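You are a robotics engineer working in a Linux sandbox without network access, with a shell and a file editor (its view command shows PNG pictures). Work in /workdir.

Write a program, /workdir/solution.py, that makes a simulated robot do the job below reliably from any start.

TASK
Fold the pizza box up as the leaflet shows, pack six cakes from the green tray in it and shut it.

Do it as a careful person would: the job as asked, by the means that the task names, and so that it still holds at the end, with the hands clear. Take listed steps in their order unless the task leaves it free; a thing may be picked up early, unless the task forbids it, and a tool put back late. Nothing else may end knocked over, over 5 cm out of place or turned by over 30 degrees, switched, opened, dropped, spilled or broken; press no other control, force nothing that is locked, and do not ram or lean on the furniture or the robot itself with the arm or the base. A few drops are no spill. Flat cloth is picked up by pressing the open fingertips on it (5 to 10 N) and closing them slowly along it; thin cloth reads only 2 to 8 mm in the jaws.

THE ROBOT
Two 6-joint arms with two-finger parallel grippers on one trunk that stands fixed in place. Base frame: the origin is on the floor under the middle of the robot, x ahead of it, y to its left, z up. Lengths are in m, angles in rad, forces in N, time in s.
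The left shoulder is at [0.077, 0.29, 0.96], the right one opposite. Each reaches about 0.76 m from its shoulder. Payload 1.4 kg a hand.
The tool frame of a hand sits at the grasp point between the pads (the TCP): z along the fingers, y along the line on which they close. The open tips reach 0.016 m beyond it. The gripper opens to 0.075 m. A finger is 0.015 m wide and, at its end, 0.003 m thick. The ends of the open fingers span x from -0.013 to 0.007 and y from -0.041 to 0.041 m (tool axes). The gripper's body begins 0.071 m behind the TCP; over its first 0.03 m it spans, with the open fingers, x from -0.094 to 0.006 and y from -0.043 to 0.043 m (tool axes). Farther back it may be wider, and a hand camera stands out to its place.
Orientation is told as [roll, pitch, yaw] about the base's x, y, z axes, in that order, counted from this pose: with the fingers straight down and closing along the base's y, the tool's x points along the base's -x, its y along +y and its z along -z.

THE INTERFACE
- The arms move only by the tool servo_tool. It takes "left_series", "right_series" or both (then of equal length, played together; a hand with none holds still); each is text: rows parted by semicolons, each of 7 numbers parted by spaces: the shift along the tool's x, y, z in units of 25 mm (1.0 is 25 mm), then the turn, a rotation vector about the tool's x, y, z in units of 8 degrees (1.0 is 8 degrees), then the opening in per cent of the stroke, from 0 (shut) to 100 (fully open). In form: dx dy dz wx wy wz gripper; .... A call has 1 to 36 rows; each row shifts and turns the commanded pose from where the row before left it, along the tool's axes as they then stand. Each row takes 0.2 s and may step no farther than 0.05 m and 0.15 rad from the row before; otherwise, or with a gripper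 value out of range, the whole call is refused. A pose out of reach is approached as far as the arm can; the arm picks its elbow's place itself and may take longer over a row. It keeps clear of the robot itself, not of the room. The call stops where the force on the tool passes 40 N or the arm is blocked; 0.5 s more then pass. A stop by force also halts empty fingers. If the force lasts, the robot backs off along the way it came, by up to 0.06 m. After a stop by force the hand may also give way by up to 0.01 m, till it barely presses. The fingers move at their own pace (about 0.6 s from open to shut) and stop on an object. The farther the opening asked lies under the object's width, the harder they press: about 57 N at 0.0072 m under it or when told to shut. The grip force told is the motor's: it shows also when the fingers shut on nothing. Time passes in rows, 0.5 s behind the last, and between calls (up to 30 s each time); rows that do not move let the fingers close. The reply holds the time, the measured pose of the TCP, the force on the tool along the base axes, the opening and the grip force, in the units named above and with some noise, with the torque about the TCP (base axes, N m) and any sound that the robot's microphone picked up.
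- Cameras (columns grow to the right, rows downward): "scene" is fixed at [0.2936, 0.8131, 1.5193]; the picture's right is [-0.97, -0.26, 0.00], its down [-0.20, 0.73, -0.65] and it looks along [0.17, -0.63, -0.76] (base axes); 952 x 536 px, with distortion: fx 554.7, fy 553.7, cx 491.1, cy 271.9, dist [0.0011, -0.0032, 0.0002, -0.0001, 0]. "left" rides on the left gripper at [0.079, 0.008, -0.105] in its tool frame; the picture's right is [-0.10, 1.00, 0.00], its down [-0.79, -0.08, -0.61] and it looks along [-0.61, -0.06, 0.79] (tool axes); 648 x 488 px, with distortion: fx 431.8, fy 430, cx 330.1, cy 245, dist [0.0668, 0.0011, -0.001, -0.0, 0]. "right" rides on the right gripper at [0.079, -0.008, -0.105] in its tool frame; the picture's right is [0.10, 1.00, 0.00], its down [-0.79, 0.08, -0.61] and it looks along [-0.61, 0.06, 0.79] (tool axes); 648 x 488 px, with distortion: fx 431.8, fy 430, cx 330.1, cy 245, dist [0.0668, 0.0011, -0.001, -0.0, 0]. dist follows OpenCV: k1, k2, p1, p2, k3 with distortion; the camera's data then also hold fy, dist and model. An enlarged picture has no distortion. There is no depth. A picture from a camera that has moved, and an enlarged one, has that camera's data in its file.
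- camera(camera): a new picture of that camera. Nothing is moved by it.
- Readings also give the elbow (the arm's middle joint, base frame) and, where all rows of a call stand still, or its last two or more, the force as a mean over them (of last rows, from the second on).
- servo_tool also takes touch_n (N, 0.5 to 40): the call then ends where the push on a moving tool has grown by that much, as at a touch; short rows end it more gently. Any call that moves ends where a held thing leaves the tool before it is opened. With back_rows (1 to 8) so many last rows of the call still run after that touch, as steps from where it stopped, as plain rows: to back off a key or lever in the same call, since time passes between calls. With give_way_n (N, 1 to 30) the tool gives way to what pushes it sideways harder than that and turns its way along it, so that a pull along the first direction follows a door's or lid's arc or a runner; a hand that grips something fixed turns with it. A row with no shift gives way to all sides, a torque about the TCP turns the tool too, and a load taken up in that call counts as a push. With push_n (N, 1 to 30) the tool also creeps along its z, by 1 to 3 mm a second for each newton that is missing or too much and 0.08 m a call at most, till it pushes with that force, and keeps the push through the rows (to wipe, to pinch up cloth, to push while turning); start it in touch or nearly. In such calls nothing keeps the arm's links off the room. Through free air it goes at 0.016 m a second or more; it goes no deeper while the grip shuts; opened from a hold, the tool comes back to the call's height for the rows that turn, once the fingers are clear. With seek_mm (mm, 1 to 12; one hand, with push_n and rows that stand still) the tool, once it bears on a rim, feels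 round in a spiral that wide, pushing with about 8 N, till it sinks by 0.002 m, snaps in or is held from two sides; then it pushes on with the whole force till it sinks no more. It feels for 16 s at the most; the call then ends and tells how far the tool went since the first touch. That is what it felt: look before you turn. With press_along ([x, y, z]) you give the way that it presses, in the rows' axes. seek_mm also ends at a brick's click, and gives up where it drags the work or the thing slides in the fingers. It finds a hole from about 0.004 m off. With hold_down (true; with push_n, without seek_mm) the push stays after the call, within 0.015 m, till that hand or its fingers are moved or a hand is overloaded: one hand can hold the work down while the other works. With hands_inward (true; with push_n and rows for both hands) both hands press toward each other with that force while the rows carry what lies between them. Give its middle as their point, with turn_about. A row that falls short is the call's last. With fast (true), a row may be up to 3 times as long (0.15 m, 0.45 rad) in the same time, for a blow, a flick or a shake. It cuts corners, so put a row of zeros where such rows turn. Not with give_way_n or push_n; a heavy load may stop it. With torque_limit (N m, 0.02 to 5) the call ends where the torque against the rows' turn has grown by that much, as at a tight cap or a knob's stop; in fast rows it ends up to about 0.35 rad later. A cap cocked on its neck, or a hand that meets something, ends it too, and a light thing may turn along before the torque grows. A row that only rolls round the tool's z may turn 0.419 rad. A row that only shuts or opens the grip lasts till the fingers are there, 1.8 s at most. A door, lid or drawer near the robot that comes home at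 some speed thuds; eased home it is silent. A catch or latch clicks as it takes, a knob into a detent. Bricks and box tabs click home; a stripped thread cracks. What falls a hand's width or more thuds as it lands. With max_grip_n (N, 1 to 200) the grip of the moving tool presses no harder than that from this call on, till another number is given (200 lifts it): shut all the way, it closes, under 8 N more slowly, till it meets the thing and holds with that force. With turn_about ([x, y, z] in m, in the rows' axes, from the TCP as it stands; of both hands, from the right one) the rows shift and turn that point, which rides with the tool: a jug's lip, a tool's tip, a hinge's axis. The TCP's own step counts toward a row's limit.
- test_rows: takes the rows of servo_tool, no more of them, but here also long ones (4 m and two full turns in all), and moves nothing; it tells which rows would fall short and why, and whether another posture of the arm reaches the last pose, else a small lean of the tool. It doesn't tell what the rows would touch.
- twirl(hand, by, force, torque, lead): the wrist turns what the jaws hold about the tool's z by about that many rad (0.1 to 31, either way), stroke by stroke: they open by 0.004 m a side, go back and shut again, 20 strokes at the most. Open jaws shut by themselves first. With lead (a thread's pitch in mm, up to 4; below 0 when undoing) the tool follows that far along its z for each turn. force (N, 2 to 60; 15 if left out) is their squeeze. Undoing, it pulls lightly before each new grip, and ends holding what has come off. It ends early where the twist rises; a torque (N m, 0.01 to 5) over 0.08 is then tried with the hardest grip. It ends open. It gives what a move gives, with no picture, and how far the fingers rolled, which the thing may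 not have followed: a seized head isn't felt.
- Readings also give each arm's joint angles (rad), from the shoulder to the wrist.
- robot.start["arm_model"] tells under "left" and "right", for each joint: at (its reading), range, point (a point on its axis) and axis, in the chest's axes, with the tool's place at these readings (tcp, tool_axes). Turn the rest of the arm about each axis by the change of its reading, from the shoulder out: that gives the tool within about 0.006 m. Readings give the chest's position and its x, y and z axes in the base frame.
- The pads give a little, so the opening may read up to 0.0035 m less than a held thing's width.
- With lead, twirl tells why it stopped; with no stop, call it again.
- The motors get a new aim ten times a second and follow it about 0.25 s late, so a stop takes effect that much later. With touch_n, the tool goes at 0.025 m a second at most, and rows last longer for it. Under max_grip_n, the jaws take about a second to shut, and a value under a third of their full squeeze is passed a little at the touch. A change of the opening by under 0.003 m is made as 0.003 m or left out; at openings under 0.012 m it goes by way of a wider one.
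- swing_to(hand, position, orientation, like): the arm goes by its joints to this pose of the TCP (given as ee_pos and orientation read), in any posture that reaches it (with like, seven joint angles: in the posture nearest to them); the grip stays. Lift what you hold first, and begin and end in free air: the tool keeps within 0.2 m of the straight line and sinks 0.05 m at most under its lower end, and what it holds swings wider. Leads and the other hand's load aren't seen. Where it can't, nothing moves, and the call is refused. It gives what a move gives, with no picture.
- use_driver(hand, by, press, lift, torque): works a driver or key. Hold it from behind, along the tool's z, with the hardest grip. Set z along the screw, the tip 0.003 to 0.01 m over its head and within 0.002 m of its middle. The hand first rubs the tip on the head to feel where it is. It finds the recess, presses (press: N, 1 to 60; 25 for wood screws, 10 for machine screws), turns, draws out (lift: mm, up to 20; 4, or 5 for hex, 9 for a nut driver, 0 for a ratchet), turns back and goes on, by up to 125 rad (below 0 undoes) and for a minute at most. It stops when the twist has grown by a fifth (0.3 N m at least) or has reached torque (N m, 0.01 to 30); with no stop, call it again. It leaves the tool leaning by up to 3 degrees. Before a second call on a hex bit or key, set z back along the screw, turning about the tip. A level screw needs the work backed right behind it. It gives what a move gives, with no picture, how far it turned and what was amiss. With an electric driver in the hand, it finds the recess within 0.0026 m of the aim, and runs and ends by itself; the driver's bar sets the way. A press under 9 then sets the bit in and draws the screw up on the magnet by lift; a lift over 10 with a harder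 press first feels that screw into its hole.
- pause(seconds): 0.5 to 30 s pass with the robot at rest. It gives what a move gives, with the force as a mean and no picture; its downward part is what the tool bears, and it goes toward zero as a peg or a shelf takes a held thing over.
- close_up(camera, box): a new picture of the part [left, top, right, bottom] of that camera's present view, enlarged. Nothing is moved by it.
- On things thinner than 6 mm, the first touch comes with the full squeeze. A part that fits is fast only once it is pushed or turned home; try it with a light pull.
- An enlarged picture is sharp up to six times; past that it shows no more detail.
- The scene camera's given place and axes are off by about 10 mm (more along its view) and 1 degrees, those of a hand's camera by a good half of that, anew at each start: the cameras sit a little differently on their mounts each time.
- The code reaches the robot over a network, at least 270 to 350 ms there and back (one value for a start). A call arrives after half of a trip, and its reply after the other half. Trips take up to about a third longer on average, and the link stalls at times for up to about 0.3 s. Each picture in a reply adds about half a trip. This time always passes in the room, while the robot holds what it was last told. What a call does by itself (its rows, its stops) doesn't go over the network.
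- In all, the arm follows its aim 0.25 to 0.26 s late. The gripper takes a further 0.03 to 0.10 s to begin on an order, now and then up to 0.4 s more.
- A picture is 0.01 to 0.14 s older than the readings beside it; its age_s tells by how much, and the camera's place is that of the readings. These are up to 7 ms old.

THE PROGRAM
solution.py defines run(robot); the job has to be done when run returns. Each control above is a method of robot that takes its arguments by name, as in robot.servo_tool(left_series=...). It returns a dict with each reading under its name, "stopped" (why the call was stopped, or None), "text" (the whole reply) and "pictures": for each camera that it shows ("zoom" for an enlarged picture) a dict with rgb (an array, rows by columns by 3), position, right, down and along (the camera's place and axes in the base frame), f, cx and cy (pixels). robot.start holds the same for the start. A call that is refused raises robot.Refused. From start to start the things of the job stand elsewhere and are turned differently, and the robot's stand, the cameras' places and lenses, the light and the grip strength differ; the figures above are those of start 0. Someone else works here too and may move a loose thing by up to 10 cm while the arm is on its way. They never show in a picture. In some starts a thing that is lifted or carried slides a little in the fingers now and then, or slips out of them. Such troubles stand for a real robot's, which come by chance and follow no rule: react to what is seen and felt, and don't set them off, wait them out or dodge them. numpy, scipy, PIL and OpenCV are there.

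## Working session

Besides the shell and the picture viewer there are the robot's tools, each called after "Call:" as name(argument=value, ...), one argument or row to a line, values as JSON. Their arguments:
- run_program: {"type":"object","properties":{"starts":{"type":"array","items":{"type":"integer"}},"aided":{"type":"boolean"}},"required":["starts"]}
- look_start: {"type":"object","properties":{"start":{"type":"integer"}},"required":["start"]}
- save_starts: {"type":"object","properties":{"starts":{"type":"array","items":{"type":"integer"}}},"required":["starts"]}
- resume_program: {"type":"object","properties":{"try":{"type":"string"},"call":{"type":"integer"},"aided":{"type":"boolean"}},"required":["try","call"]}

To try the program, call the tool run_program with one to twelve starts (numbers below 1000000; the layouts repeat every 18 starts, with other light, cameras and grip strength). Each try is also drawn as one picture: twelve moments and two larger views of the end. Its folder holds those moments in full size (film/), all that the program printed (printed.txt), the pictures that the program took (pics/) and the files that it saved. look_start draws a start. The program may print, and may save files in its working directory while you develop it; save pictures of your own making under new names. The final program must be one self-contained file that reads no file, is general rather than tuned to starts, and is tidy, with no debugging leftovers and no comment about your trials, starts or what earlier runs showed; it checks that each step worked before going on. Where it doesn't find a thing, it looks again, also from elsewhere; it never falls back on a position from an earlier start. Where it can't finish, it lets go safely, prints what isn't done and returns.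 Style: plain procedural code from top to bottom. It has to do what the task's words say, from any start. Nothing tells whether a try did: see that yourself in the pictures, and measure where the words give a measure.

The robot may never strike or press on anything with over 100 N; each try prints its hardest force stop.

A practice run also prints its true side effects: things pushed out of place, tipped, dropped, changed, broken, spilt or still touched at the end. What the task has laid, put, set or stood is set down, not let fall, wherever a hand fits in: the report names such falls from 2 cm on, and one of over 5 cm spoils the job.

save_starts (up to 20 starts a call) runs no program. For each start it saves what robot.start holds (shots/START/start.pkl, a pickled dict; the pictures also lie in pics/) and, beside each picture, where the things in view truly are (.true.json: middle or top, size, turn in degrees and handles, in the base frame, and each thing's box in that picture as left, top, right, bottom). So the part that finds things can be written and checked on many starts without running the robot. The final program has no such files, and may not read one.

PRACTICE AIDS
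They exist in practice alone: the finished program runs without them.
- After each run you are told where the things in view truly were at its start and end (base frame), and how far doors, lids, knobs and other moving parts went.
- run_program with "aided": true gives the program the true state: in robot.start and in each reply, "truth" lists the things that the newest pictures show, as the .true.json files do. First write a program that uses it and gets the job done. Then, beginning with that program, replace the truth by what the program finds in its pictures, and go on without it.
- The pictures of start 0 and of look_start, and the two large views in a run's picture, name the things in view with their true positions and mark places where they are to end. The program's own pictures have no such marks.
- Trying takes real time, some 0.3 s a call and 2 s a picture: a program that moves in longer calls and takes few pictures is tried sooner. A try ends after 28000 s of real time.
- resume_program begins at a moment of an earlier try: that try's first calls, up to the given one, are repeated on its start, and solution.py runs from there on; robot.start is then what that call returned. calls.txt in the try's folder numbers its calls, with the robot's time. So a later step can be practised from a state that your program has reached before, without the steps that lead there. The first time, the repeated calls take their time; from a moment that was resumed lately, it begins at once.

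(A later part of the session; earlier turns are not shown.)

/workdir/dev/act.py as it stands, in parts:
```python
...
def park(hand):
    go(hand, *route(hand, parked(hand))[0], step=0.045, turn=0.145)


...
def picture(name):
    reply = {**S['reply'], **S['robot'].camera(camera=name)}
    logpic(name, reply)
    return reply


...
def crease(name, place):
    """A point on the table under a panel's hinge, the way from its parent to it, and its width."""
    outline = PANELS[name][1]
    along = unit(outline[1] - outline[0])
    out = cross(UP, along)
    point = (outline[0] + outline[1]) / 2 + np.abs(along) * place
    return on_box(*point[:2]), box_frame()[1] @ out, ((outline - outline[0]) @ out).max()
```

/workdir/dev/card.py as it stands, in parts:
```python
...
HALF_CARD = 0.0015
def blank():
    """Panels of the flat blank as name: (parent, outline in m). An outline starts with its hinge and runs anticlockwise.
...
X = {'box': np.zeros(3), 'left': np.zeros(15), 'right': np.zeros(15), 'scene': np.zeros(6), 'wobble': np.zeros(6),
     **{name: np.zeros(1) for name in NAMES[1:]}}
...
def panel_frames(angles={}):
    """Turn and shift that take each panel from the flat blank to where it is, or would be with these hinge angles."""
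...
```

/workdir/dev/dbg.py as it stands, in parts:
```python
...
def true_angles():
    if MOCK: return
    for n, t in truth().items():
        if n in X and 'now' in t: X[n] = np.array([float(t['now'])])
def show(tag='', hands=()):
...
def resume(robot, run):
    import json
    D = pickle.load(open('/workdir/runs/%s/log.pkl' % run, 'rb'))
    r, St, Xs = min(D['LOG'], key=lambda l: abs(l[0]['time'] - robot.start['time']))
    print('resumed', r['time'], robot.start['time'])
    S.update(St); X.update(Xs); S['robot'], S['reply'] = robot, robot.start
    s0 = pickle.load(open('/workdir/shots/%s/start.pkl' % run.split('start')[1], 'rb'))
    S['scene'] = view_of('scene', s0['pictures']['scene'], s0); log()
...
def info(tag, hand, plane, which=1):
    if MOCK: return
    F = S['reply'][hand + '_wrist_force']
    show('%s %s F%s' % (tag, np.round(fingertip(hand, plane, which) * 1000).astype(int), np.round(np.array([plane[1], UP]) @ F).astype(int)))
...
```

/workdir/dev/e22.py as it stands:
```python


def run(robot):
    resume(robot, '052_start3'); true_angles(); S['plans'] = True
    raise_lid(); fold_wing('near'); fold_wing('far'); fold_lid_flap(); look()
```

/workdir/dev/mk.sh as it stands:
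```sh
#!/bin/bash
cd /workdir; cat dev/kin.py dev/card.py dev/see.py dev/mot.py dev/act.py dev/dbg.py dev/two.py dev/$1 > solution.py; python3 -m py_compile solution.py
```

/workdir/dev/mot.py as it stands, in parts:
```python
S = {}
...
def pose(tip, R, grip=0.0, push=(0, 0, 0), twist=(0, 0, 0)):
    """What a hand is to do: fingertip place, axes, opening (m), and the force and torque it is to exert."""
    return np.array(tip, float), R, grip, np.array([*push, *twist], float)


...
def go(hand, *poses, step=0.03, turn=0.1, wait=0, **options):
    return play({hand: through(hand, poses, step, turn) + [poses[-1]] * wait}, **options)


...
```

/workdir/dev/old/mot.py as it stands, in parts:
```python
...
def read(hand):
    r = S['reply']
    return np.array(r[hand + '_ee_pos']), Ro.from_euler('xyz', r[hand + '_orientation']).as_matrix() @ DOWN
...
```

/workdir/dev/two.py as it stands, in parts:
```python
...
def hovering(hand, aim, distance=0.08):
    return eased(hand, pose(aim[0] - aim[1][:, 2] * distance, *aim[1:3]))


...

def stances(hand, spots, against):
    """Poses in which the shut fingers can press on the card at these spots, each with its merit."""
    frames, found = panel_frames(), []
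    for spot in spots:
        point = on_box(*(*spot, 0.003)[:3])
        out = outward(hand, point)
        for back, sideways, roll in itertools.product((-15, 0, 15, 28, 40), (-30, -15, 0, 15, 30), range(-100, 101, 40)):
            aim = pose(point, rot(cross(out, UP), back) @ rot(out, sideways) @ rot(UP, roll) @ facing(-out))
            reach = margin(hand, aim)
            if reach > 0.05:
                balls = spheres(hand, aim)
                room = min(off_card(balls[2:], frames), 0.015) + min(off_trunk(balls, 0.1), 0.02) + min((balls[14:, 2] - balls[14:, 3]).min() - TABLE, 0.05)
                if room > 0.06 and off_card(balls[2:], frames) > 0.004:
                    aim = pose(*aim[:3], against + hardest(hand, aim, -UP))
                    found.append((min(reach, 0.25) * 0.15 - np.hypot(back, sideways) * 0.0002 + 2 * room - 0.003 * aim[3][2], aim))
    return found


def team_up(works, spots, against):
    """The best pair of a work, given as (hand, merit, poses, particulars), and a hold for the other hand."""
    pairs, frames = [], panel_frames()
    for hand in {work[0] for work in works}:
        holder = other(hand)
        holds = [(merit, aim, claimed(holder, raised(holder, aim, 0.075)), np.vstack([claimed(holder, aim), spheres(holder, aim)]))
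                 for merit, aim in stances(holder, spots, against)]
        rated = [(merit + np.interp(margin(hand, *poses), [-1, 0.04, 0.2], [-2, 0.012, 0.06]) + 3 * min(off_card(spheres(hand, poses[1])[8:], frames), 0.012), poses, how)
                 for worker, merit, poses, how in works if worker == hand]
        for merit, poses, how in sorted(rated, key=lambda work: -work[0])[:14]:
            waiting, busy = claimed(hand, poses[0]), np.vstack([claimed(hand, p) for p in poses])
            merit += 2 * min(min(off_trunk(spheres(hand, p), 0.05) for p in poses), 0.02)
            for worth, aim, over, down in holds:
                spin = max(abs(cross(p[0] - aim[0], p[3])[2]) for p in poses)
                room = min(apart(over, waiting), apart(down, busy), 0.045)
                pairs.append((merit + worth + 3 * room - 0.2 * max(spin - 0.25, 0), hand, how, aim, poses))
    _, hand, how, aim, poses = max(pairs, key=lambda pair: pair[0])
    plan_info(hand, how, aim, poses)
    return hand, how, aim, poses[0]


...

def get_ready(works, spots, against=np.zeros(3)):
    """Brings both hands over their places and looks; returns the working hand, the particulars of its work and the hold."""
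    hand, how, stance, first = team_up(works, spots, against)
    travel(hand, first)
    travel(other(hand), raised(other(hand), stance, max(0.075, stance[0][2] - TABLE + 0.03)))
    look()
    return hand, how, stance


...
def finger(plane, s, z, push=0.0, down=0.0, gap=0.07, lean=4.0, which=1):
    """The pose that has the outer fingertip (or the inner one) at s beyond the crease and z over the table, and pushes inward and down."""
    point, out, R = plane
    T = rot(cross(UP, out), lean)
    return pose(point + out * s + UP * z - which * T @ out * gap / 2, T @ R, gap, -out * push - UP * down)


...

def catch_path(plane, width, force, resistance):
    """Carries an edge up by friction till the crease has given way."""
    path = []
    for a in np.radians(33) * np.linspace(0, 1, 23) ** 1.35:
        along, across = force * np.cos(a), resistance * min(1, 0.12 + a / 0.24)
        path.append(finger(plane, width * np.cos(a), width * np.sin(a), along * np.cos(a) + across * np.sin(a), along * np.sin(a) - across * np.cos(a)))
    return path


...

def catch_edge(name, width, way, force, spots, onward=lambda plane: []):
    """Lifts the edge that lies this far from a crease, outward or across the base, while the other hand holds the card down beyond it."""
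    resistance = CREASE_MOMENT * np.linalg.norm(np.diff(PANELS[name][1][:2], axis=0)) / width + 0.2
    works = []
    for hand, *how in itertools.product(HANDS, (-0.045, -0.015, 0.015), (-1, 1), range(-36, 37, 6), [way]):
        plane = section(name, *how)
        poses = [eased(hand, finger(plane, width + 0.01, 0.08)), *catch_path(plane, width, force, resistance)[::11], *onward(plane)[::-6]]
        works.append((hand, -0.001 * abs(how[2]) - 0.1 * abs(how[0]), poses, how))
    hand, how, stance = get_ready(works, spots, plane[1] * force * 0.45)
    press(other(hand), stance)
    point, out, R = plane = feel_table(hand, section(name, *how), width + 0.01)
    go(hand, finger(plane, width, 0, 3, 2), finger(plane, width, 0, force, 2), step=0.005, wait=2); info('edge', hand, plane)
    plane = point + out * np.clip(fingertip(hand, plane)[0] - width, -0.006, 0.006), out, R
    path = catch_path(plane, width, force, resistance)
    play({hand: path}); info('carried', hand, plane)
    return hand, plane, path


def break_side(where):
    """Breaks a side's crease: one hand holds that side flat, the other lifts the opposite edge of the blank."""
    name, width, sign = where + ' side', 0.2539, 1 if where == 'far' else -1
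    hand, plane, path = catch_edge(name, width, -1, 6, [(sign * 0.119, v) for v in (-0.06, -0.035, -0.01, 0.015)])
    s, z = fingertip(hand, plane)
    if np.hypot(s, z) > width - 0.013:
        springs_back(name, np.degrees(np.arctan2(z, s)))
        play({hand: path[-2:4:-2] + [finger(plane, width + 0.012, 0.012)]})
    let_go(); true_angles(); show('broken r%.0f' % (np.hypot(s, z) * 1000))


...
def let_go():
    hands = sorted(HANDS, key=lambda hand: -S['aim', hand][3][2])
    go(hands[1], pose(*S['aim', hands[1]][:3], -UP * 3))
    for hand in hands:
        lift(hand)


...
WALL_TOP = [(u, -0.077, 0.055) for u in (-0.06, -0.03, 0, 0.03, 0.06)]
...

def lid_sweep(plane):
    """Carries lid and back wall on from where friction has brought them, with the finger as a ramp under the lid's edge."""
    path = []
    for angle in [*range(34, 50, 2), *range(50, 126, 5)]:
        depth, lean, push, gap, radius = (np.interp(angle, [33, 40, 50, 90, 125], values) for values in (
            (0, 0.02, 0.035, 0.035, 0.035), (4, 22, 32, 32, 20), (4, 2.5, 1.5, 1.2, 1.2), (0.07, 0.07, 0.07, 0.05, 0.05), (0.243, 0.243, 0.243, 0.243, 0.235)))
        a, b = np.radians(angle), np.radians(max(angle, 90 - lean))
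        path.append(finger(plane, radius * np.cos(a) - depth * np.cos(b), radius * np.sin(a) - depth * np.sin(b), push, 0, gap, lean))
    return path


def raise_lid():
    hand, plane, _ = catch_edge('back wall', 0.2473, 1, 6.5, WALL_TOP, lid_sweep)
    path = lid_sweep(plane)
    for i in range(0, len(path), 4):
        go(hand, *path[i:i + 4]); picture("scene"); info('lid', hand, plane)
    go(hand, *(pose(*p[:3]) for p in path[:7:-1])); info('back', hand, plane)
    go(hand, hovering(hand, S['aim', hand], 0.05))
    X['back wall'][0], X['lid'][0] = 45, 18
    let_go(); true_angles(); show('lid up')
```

View /tmp/a.png

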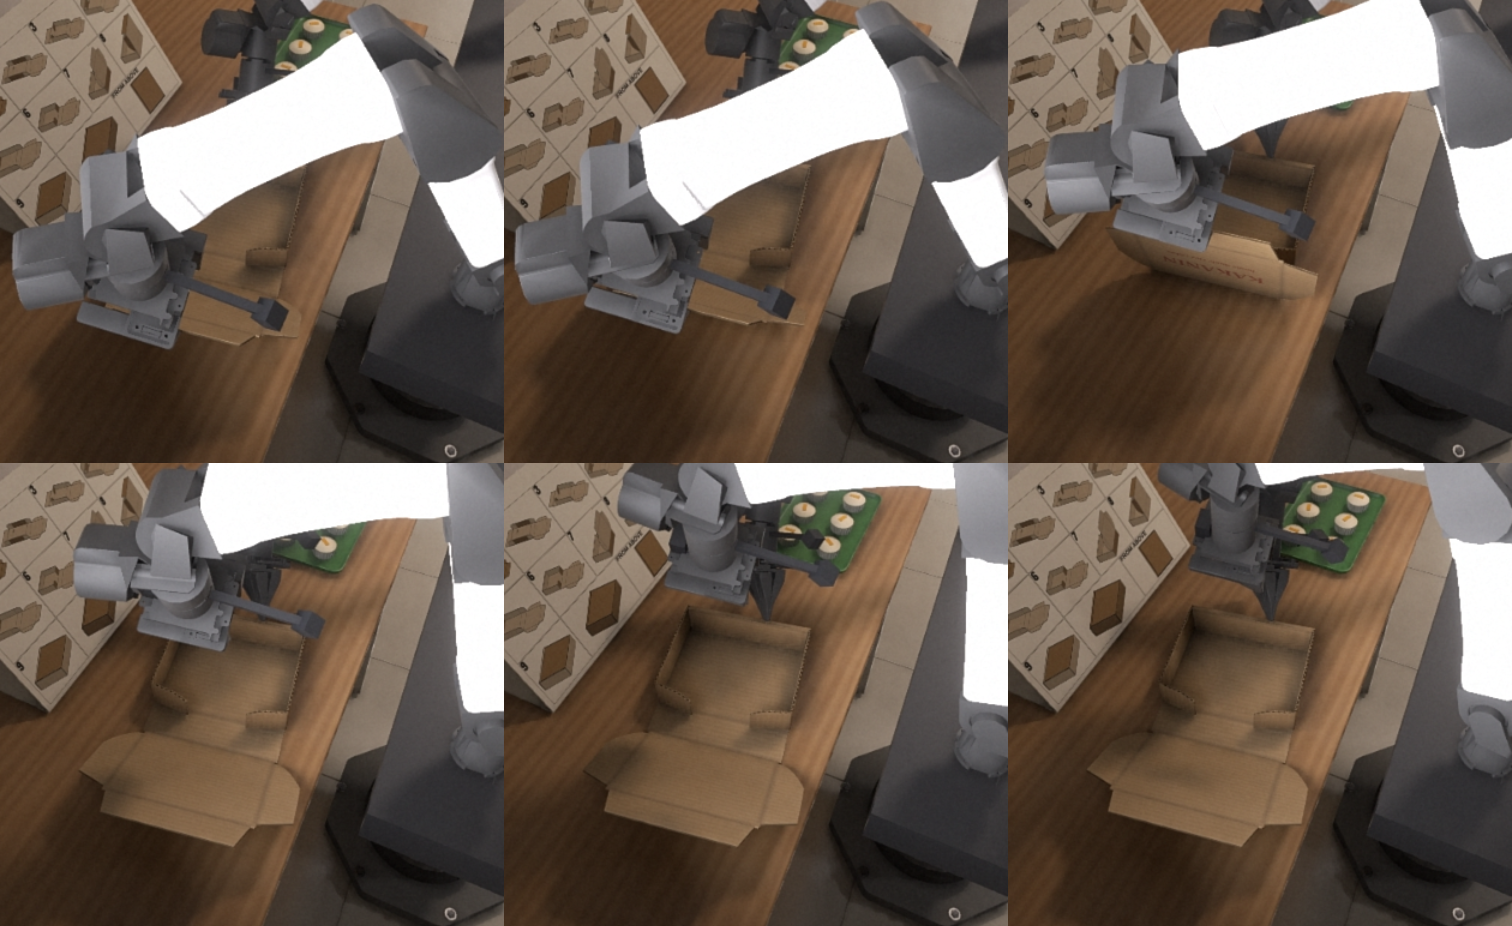

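```bash
cd /workdir && python3 - <<'E'
s=open('dev/two.py').read()
s=s.replace('def catch_path(plane, width, force, resistance):','def catch_path(plane, width, force, resistance, top):').replace('np.radians(33) * np.linspace(0, 1, 23)','np.radians(top) * np.linspace(0, 1, 23)')
s=s.replace('def catch_edge(name, width, way, force, spots, onward','def catch_edge(name, width, way, force, top, spots, onward').replace('catch_path(plane, width, force, resistance)','catch_path(plane, width, force, resistance, top)')
s=s.replace('catch_edge(name, width, -1, 6, [','catch_edge(name, width, -1, 6, 33, [')
a=s.index('def lid_sweep(')
s=s[:a]+'''def lid_sweep(plane):
    """Raises lid and back wall with the finger as a ramp under the lid's edge; the plane is that of the lid's crease."""
    path = [finger(plane, 0.205, 0.02, lean=32)]
    for total in range(20, 126, 5):
        wall = np.radians(max(total - 40, 0))
        depth, lean, push, gap = (np.interp(total, [20, 40, 70, 125], values) for values in ((0.045, 0.04, 0.04, 0.04), (32, 32, 32, 20), (0.5, 2.5, 1.5, 1.2), (0.07, 0.07, 0.07, 0.05)))
        a, b = np.radians(total), np.radians(max(total, 90 - lean))
        path.append(finger(plane, 0.051 * (np.cos(wall) - 1) + 0.196 * np.cos(a) - depth * np.cos(b), 0.051 * np.sin(wall) + 0.196 * np.sin(a) - depth * np.sin(b), push, 0, gap, lean))
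    return path


def raise_lid():
    hand, plane, _ = catch_edge('lid', 0.1963, 1, 7, 45, WALL_TOP, lid_sweep)
    path = lid_sweep(plane)
    go(hand, finger(plane, 0.17, 0.14), finger(plane, 0.215, 0.09), finger(plane, 0.22, 0.04, lean=20)); picture('scene'); info('freed', hand, plane)
    for i in range(0, len(path), 4):
        go(hand, *path[i:i + 4]); picture("scene"); info('lid', hand, plane)
    go(hand, *(pose(*p[:3]) for p in path[:6:-1])); info('back', hand, plane)
    go(hand, hovering(hand, S['aim', hand], 0.05))
    X['back wall'][0], X['lid'][0] = 42, 18
    let_go(); true_angles(); show('lid up')
'''
open('dev/two.py','w').write(s)
open('dev/e22.py','w').write('''

def run(robot):
    resume(robot, '052_start3'); true_angles(); S['plans'] = True
    raise_lid(); park('left'); picture('scene'); true_angles(); show('parked')
''')
E
sh dev/mk.sh e22.py; python3 dev/mock.py 3 237 | grep -v '^[-\[]' | tail -40
```

```text
resumed 585.8 585.8
plan left [-0.015, -1.0, -6.0, 1.0] m0.26 | hold [-30 -77] lean31 m0.31 apart64 card20 F-13
mock: time 641 calls 21 pics 8
```

Call:
resume_program(
  try="052_start3",
  call=237,
  aided=true,
)

```text
start 3: the program ran to its end; ended at 647 s after 32 calls; force stops 0; side effects: none; picture: runs/055_start3/film.png
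truly, at the start (base frame, m): pizza box middle [0.435, 0.186, 0.741], turned 6.0 degrees; cake middle [0.452, -0.251, 0.758], turned -1.0 degrees; pizza box inside top [0.435, 0.188, 0.743], turned 6.0 degrees; cake middle [0.454, -0.173, 0.758], turned -1.0 degrees; cake middle [0.376, -0.093, 0.758], turned -1.0 degrees; cake middle [0.374, -0.171, 0.758], turned -1.0 degrees; cake middle [0.372, -0.249, 0.758], turned -1.0 degrees; cake middle [0.456, -0.095, 0.758], turned -1.0 degrees; green tray middle [0.414, -0.172, 0.747], turned -1.0 degrees; pizza box left front ear middle [0.32, 0.066, 0.741], turned to -0.0 degrees (shut 90.0, open 0.0); pizza box left side middle [0.308, 0.173, 0.741], turned to 0.0 degrees (shut 90.0, open 0.0); pizza box front wall middle [0.446, 0.08, 0.741], turned to -0.0 degrees (shut 90.0, open 0.0); pizza box wall top middle [0.449, 0.051, 0.741], turned to -0.0 degrees (shut 90.0, open 0.0); pizza box left back ear middle [0.297, 0.279, 0.741], turned to 0.0 degrees (shut 90.0, open 0.0); pizza box inner wall middle [0.452, 0.023, 0.741], turned to -0.0 degrees (shut 90.0, open 0.0); pizza box back wall middle [0.424, 0.293, 0.741], turned to -0.0 degrees (shut 90.0, open 0.0)
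truly, at the end (base frame, m): pizza box middle [0.418, 0.244, 0.741], turned 9.0 degrees; cake middle [0.452, -0.251, 0.758], turned -1.0 degrees; pizza box inside top [0.418, 0.246, 0.743], turned 9.0 degrees; cake middle [0.454, -0.173, 0.758], turned -1.0 degrees; cake middle [0.376, -0.093, 0.758], turned -1.0 degrees; cake middle [0.374, -0.171, 0.758], turned -1.0 degrees; cake middle [0.372, -0.249, 0.758], turned -1.0 degrees; cake middle [0.456, -0.095, 0.758], turned -1.0 degrees; pizza box wall top middle [0.431, 0.167, 0.793], turned to 86.5 degrees (shut 90.0, open 0.0); pizza box front wall middle [0.431, 0.163, 0.767], turned to 89.4 degrees (shut 90.0, open 0.0); pizza box inner wall middle [0.43, 0.17, 0.768], turned to 92.7 degrees (shut 90.0, open 0.0); pizza box right front ear middle [0.502, 0.178, 0.767], turned to 89.6 degrees (shut 90.0, open 0.0); pizza box left side middle [0.318, 0.228, 0.767], turned to 89.2 degrees (shut 90.0, open 0.0); pizza box right side middle [0.519, 0.261, 0.767], turned to 89.1 degrees (shut 90.0, open 0.0); pizza box left back ear middle [0.332, 0.315, 0.767], turned to 78.8 degrees (shut 90.0, open 0.0); pizza box right back ear middle [0.478, 0.339, 0.767], turned to 77.5 degrees (shut 90.0, open 0.0)
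truly, parts that move: pizza box left front ear turns from 90 (shut) to 0 (open) degrees: -0 at the start, -0 to -0 on the way, -0 at the end; pizza box left side turns from 90 (shut) to 0 (open) degrees: 0 at the start, 0 to 89.2 on the way, 89.2 at the end; pizza box front wall turns from 90 (shut) to 0 (open) degrees: -0 at the start, -0 to 90.5 on the way, 89.4 at the end; pizza box wall top turns from 90 (shut) to 0 (open) degrees: -0 at the start, -0 to 86.6 on the way, 86.5 at the end; pizza box left back ear turns from 90 (shut) to 0 (open) degrees: 0 at the start, 0 to 78.9 on the way, 78.8 at the end; pizza box inner wall turns from 90 (shut) to 0 (open) degrees: -0 at the start, -0 to 92.8 on the way, 92.7 at the end; pizza box back wall turns from 90 (shut) to 0 (open) degrees: -0 at the start, -0 to 15.9 on the way, 15.9 at the end; pizza box right back ear turns from 90 (shut) to 0 (open) degrees: 77.6 at the start, 77.5 to 77.9 on the way, 77.5 at the end
resumed 585.8 585.8
plan left [-0.015, -1.0, -6.0, 1.0] m0.26 | hold [-30 -77] lean31 m0.31 apart64 card20 F-13
look [-2.3 -6.4 -0.4] [0.79 0.71] t=600 box 418,243,10/0 WT=86 FW=89 IW=93 FFE=90 NS=89 FS=89 NBE=79 FBE=78
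table [206   0] F[0 8] t=609 
edge [194   0] F[8 4] t=611 
carried [142 139] F[5 2] t=616 box 418,242,10/0 LF=3 L=38 BW=6
freed [222  40] F[-3  1] t=619 box 418,243,10/0 LF=1 L=9
lid [146  60] F[ 4 -1] t=622 box 418,242,9/0 L=24
lid [ 94 121] F[ 2 -1] t=624 L=35
lid [ 41 169] F[2 0] t=626 box 418,242,9/5 L=53 BW=16
lid [-20 188] F[2 0] t=628 box 418,243,9/6 L=75
lid [-88 189] F[1 0] t=631 box 418,244,9/0 
lid [-142  172] F[0 2] t=633 
back [101 124] F[-1  1] t=637 L=38
lid up t=644 
parked t=646
```

```bash
cd /workdir && python3 - <<'E'
s=open('dev/two.py').read()
a=s.index('def lid_sweep(')
s=s[:a]+'''def behind_lid(plane, wall, lid, height, push, lean=55):
    """The shut fingers touch the lid's back this far from its crease and push on it; the plane is that of the lid's crease in the flat blank."""
    w, a = np.radians(wall), np.radians(wall + lid)
    s, z = 0.051 * (np.cos(w) - 1) + height * np.cos(a) + 0.004 * np.sin(a), HALF_CARD + 0.051 * np.sin(w) + height * np.sin(a) - 0.004 * np.cos(a)
    return finger(plane, s, z, push * np.sin(a), -push * np.cos(a), 0, lean, 0)


def lid_sweep(plane):
    """Raises the lid with the fingers as a ramp under its edge, then the back wall by a push next to the lid's crease."""
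    up = [behind_lid(plane, *(np.interp(total, [10, 30, 50, 75, 125], values) for values in (
        (0, 0, 8, 18, 45), (10, 30, 42, 57, 80), (0.16, 0.15, 0.14, 0.135, 0.135), (0.5, 1.5, 2, 2, 2)))) for total in range(10, 126, 5)]
    down = [pose(*p[:3]) for p in up[:7:-2]] + [finger(plane, 0.1, 0.04, 0, 0, 0, 55, 0)]
    low = [behind_lid(plane, wall, np.interp(wall, [20, 45], [38, 48]), 0.012, np.interp(wall, [20, 45, 85, 90], [0.5, 5, 5.5, 7.5])) for wall in range(20, 91, 5)]
    return [finger(plane, 0.21, 0.014, 0, 0, 0, 55, 0), *up, *down, *low, low[-1], *(pose(*p[:3]) for p in low[:3:-2]), finger(plane, 0.06, 0.06, 0, 0, 0, 55, 0)]


def raise_lid():
    hand, plane, _ = catch_edge('lid', 0.1963, 1, 7, 55, [(u, v) for u in (-0.04, 0) for v in (-0.04, -0.025)], lid_sweep, {'back wall': 90, 'lid': 52})
    path = lid_sweep(plane)
    go(hand, finger(plane, 0.15, 0.17), finger(plane, 0.24, 0.12, 0, 0, 0, 30, 0), finger(plane, 0.23, 0.04, 0, 0, 0, 55, 0)); picture('scene'); info('freed', hand, plane)
    for i in range(0, len(path), 5):
        go(hand, *path[i:i + 5]); picture("scene"); info('lid', hand, plane, 0)
    X['back wall'][0], X['lid'][0] = 45, 38
    let_go(); true_angles(); show('lid up')
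'''
s=s.replace("onward=lambda plane: []):","onward=lambda plane: [], angles={}):").replace("get_ready(works, spots, plane[1] * force * 0.45)","get_ready(works, spots, plane[1] * force * 0.45, angles)")
s=s.replace("def get_ready(works, spots, against=np.zeros(3)):","def get_ready(works, spots, against=np.zeros(3), angles={}):").replace("team_up(works, spots, against)\n","team_up(works, spots, against, angles)\n")
s=s.replace("def team_up(works, spots, against):","def team_up(works, spots, against, angles):").replace("in stances(holder, spots, against)]","in stances(holder, spots, against, angles)]")
s=s.replace("def stances(hand, spots, against):","def stances(hand, spots, against, angles={}):").replace("    frames, found = panel_frames(), []\n","    frames, found = panel_frames(angles), []\n")
s=s.replace("*onward(plane)[::-6]]","*onward(plane)[::4]]")
open('dev/two.py','w').write(s)
E
sh dev/mk.sh e22.py; python3 dev/mock.py 3 237 | grep -v '^[-\[]' | tail -40
```

```text
resumed 585.8 585.8Traceback (most recent call last):
  File "/workdir/dev/mock.py", line 45, in <module>
    G['run'](r); print('mock: time %.0f calls %d pics %d'%(r.t,r.n,r.pics))
    ~~~~~~~~^^^
  File "solution.py", line 1115, in run
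    raise_lid(); park('left'); picture('scene'); true_angles(); show('parked')
    ~~~~~~~~~^^
  File "solution.py", line 1104, in raise_lid
    hand, plane, _ = catch_edge('lid', 0.1963, 1, 7, 55, [(u, v) for u in (-0.04, 0) for v in (-0.04, -0.025)], lid_sweep, {'back wall': 90, 'lid': 52})
                     ~~~~~~~~~~^^^^^^^^^^^^^^^^^^^^^^^^^^^^^^^^^^^^^^^^^^^^^^^^^^^^^^^^^^^^^^^^^^^^^^^^^^^^^^^^^^^^^^^^^^^^^^^^^^^^^^^^^^^^^^^^^^^^^^^^^
  File "solution.py", line 859, in catch_edge
    hand, how, stance = get_ready(works, spots, plane[1] * force * 0.45, angles)
                        ~~~~~~~~~^^^^^^^^^^^^^^^^^^^^^^^^^^^^^^^^^^^^^^^^^^^^^^^
  File "solution.py", line 804, in get_ready
    hand, how, stance, first = team_up(works, spots, against, angles)
                               ~~~~~~~^^^^^^^^^^^^^^^^^^^^^^^^^^^^^^^
  File "solution.py", line 792, in team_up
    _, hand, how, aim, poses = max(pairs, key=lambda pair: pair[0])
                               ~~~^^^^^^^^^^^^^^^^^^^^^^^^^^^^^^^^^
ValueError: max() iterable argument is empty
```

```bash
cd /workdir && wc -l dev/*.py && cat dev/kin.py dev/card.py
```

```text
  129 dev/act.py
   81 dev/card.py
  104 dev/dbg.py
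    5 dev/e16.py
    6 dev/e17.py
   14 dev/e18.py
    7 dev/e19.py
    6 dev/e20.py
   27 dev/e21.py
    5 dev/e22.py
   17 dev/geo.py
   65 dev/kin.py
   13 dev/lay.py
    6 dev/lg.py
   45 dev/mock.py
  134 dev/mot.py
   22 dev/ov.py
   12 dev/plan.py
  213 dev/see.py
   14 dev/sheet.py
  384 dev/two.py
   19 dev/util.py
 1328 total
import itertools
import re
import numpy as np
import cv2
from scipy.optimize import least_squares
from scipy.spatial.distance import cdist
from scipy.spatial.transform import Rotation

HANDS = ('left', 'right')
SHOULDER = {'left': np.array([0.06, 0.3, 0.96]), 'right': np.array([0.06, -0.3, 0.96])}
UP = np.array([0.0, 0.0, 1.0])
DOWN = np.diag([-1.0, 1.0, -1.0])
TIP = np.array([0.0, 0.0, 0.016])
WRIST = np.array([-0.0441, 0.0, -0.1825])
STIFFNESS = np.array([80.0, 80.0, 80.0, 10.0, 10.0, 10.0])


def turned(vector):
    return cv2.Rodrigues(np.asarray(vector, float))[0]


def rot(axis, degrees):
    return turned(unit(axis) * np.radians(degrees))


def cross(a, b):
    return np.array([a[1] * b[2] - a[2] * b[1], a[2] * b[0] - a[0] * b[2], a[0] * b[1] - a[1] * b[0]])


def unit(v):
    return np.asarray(v, float) / np.linalg.norm(v)


def joints(hand, tip, R):
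    """Joint angles for a fingertip pose, and the least margin to a limit (negative: out of reach)."""
    w = tip + R @ WRIST - SHOULDER[hand]
    turn = np.arctan2(w[1], w[0])
    out = np.array([np.cos(turn), np.sin(turn), 0.0])
    pitch = np.arctan2(R[:, 2] @ out, R[2, 2]) % (2 * np.pi)
    swing = np.arcsin(np.clip(R[:, 2] @ cross(UP, out), -1, 1))
    axis = np.sin(pitch) * UP - np.cos(pitch) * out
    roll = np.arctan2(axis @ R[:, 1], -axis @ R[:, 0])
    r, h = w @ out - 0.02 - 0.074 * np.sin(pitch), w[2] - 0.074 * np.cos(pitch)
    span = np.hypot(r, h)
    bend = np.arccos(np.clip((span ** 2 - 0.264 ** 2 - 0.2522 ** 2) / (2 * 0.264 * 0.2522), -1, 1))
    lift = np.arctan2(r, h) - np.arctan2(0.2522 * np.sin(bend), 0.264 + 0.2522 * np.cos(bend))
    elbow = bend + 0.2405
    wrist = pitch - lift - elbow
    margin = min(2.059 - lift, 3.054 - elbow, 1.535 - abs(wrist), 1.535 - abs(swing), 2.059 - abs(roll), (0.5162 - span) * 8)
    return np.array([turn, lift, elbow, wrist, swing, roll]), margin


def chain(hand, q):
    """Fingertip pose, joint places and joint axes for the given joint angles."""
    out = np.array([np.cos(q[0]), np.sin(q[0]), 0.0])
    side = cross(UP, out)
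    points = [SHOULDER[hand], SHOULDER[hand] + 0.02 * out]
    for length, angle in [(0.264, q[1]), (0.2522, q[1] + q[2] - 0.2405), (0.074, q[1] + q[2] + q[3])]:
        along = np.sin(angle) * out + np.cos(angle) * UP
        points.append(points[-1] + length * along)
    axis = cross(along, side)
    z = np.cos(q[4]) * along + np.sin(q[4]) * side
    x = -np.cos(q[5]) * axis + np.sin(q[5]) * cross(axis, z)
    R = np.array([x, cross(z, x), z]).T
    return points[-1] - R @ WRIST, R, np.array(points + points[-1:]), np.array([UP, side, side, side, axis, z])


TABLE = 0.74
HALF_CARD = 0.0015


def blank():
    """Panels of the flat blank as name: (parent, outline in m). An outline starts with its hinge and runs anticlockwise.
    The box frame has u across the blank, v from the front wall to the lid and z up."""
    panels = {
        'base': (None, [(-101.5, -81.5), (101.5, -81.5), (101.5, 81.5), (-101.5, 81.5)]),
        'front wall': ('base', [(101.5, -81.5), (-101.5, -81.5), (-101.5, -132.5), (101.5, -132.5)]),
        'wall top': ('front wall', [(97.3, -132.5), (-97.3, -132.5), (-97.1, -139.5), (97.1, -139.5)]),
        'inner wall': ('wall top', [(97.1, -139.5), (-97.1, -139.5), (-95.1, -188), (-73, -188), (-71.4, -191), (-39.8, -191), (-38, -188),
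                                    (38, -188), (39.8, -191), (71.4, -191), (73, -188), (95.1, -188)]),
        'back wall': ('base', [(-101.5, 81.5), (101.5, 81.5), (101.5, 132.5), (-101.5, 132.5)]),
        'lid': ('back wall', [(-97.5, 132.5), (97.5, 132.5), (97.5, 285.8), (-97.5, 285.8)]),
        'lid flap': ('lid', [(-92, 285.8), (92, 285.8), (80.7, 328.8), (-80.7, 328.8)])}
    for name, parent, outline in [
            ('side', 'base', [(101.5, 78.3), (101.5, -78.3), (152.4, -78.3), (152.4, 78.3)]),
            ('front ear', 'side', [(150.6, -78.3), (104.8, -78.3), (104.8, -136.5), (140, -136.5), (150.6, -117)]),
            ('back ear', 'side', [(104.8, 78.3), (150.6, 78.3), (150.6, 117), (140, 136.5), (104.8, 136.5)]),
            ('wing', 'lid', [(97.5, 279), (97.5, 137.8), (104.7, 139), (113, 144), (124, 156), (140.6, 186), (140.6, 262)])]:
        mirrored = [(-u, v) for u, v in outline[1::-1] + outline[:1:-1]]
        for where, points in (('far ', outline), ('near ', mirrored)):
            panels[where + name] = (where + parent if parent == 'side' else parent, points)
    return {name: (parent, np.array([(u / 1000, v / 1000, HALF_CARD) for u, v in points])) for name, (parent, points) in panels.items()}


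PANELS = blank()


def inside(outline, points):
    hull = outline if len(outline) < 12 else outline[[0, 1, 2, -1]]
    edges = np.roll(hull, -1, 0) - hull
    d = points[:, None] - hull
    return (edges[:, 0] * d[..., 1] - edges[:, 1] * d[..., 0] > 0).all(1)


def rims():
    """Points along the cut edges, the direction into the card at each, and its panel."""
    slots = [np.array([(u, -0.0735, HALF_CARD), (u + 0.0365, -0.0735, HALF_CARD), (u + 0.0365, -0.0785, HALF_CARD), (u, -0.0785, HALF_CARD)])
             for u in (-0.074, 0.0375)]
    points = []
    for name, outline in [(name, outline) for name, (_, outline) in PANELS.items()] + [('base', slot) for slot in slots]:
        others = [o for other, (_, o) in PANELS.items() if other != name]
        for a, b in zip(outline, np.roll(outline, -1, 0)):
            n, inward = int(np.linalg.norm(b - a) / 0.005), np.cross(UP, unit(b - a))
            points += [(p, inward, NAMES.index(name)) for p in (a + (b - a) * (k + 0.5) / n for k in range(n))
                       if not any(inside(o, (p - 0.001 * inward)[None])[0] for o in others)]
    return [np.array(column) for column in zip(*points)]


NAMES = list(PANELS)
BOUNDS = [np.array([end(outline, 0) for _, outline in PANELS.values()]) for end in (np.min, np.max)]
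RIM, RIM_INWARD, RIM_PANEL = rims()

# What is estimated from pictures: the box's place (x, y, turn), its hinge angles (degrees), each arm's errors
# (joint offsets, shift of its base, its camera's seat), the scene camera's seat and the wobble of one view.
X = {'box': np.zeros(3), 'left': np.zeros(15), 'right': np.zeros(15), 'scene': np.zeros(6), 'wobble': np.zeros(6),
     **{name: np.zeros(1) for name in NAMES[1:]}}


def box_frame():
    return np.array([*X['box'][:2], TABLE]), turned(UP * X['box'][2])


def panel_frames(angles={}):
    """Turn and shift that take each panel from the flat blank to where it is, or would be with these hinge angles."""
    frames = {'base': box_frame()[::-1]}
    for name in NAMES[1:]:
        parent, outline = PANELS[name]
        A, a = frames[parent]
        R = rot(outline[1] - outline[0], angles.get(name, X[name][0]))
        frames[name] = A @ R, a + A @ (outline[0] - R @ outline[0])
    return [np.array(column) for column in zip(*frames.values())]


def placed(points, panels):
    turns, shifts = panel_frames()
    return np.einsum('nij,nj->ni', turns[panels], points) + shifts[panels]
```

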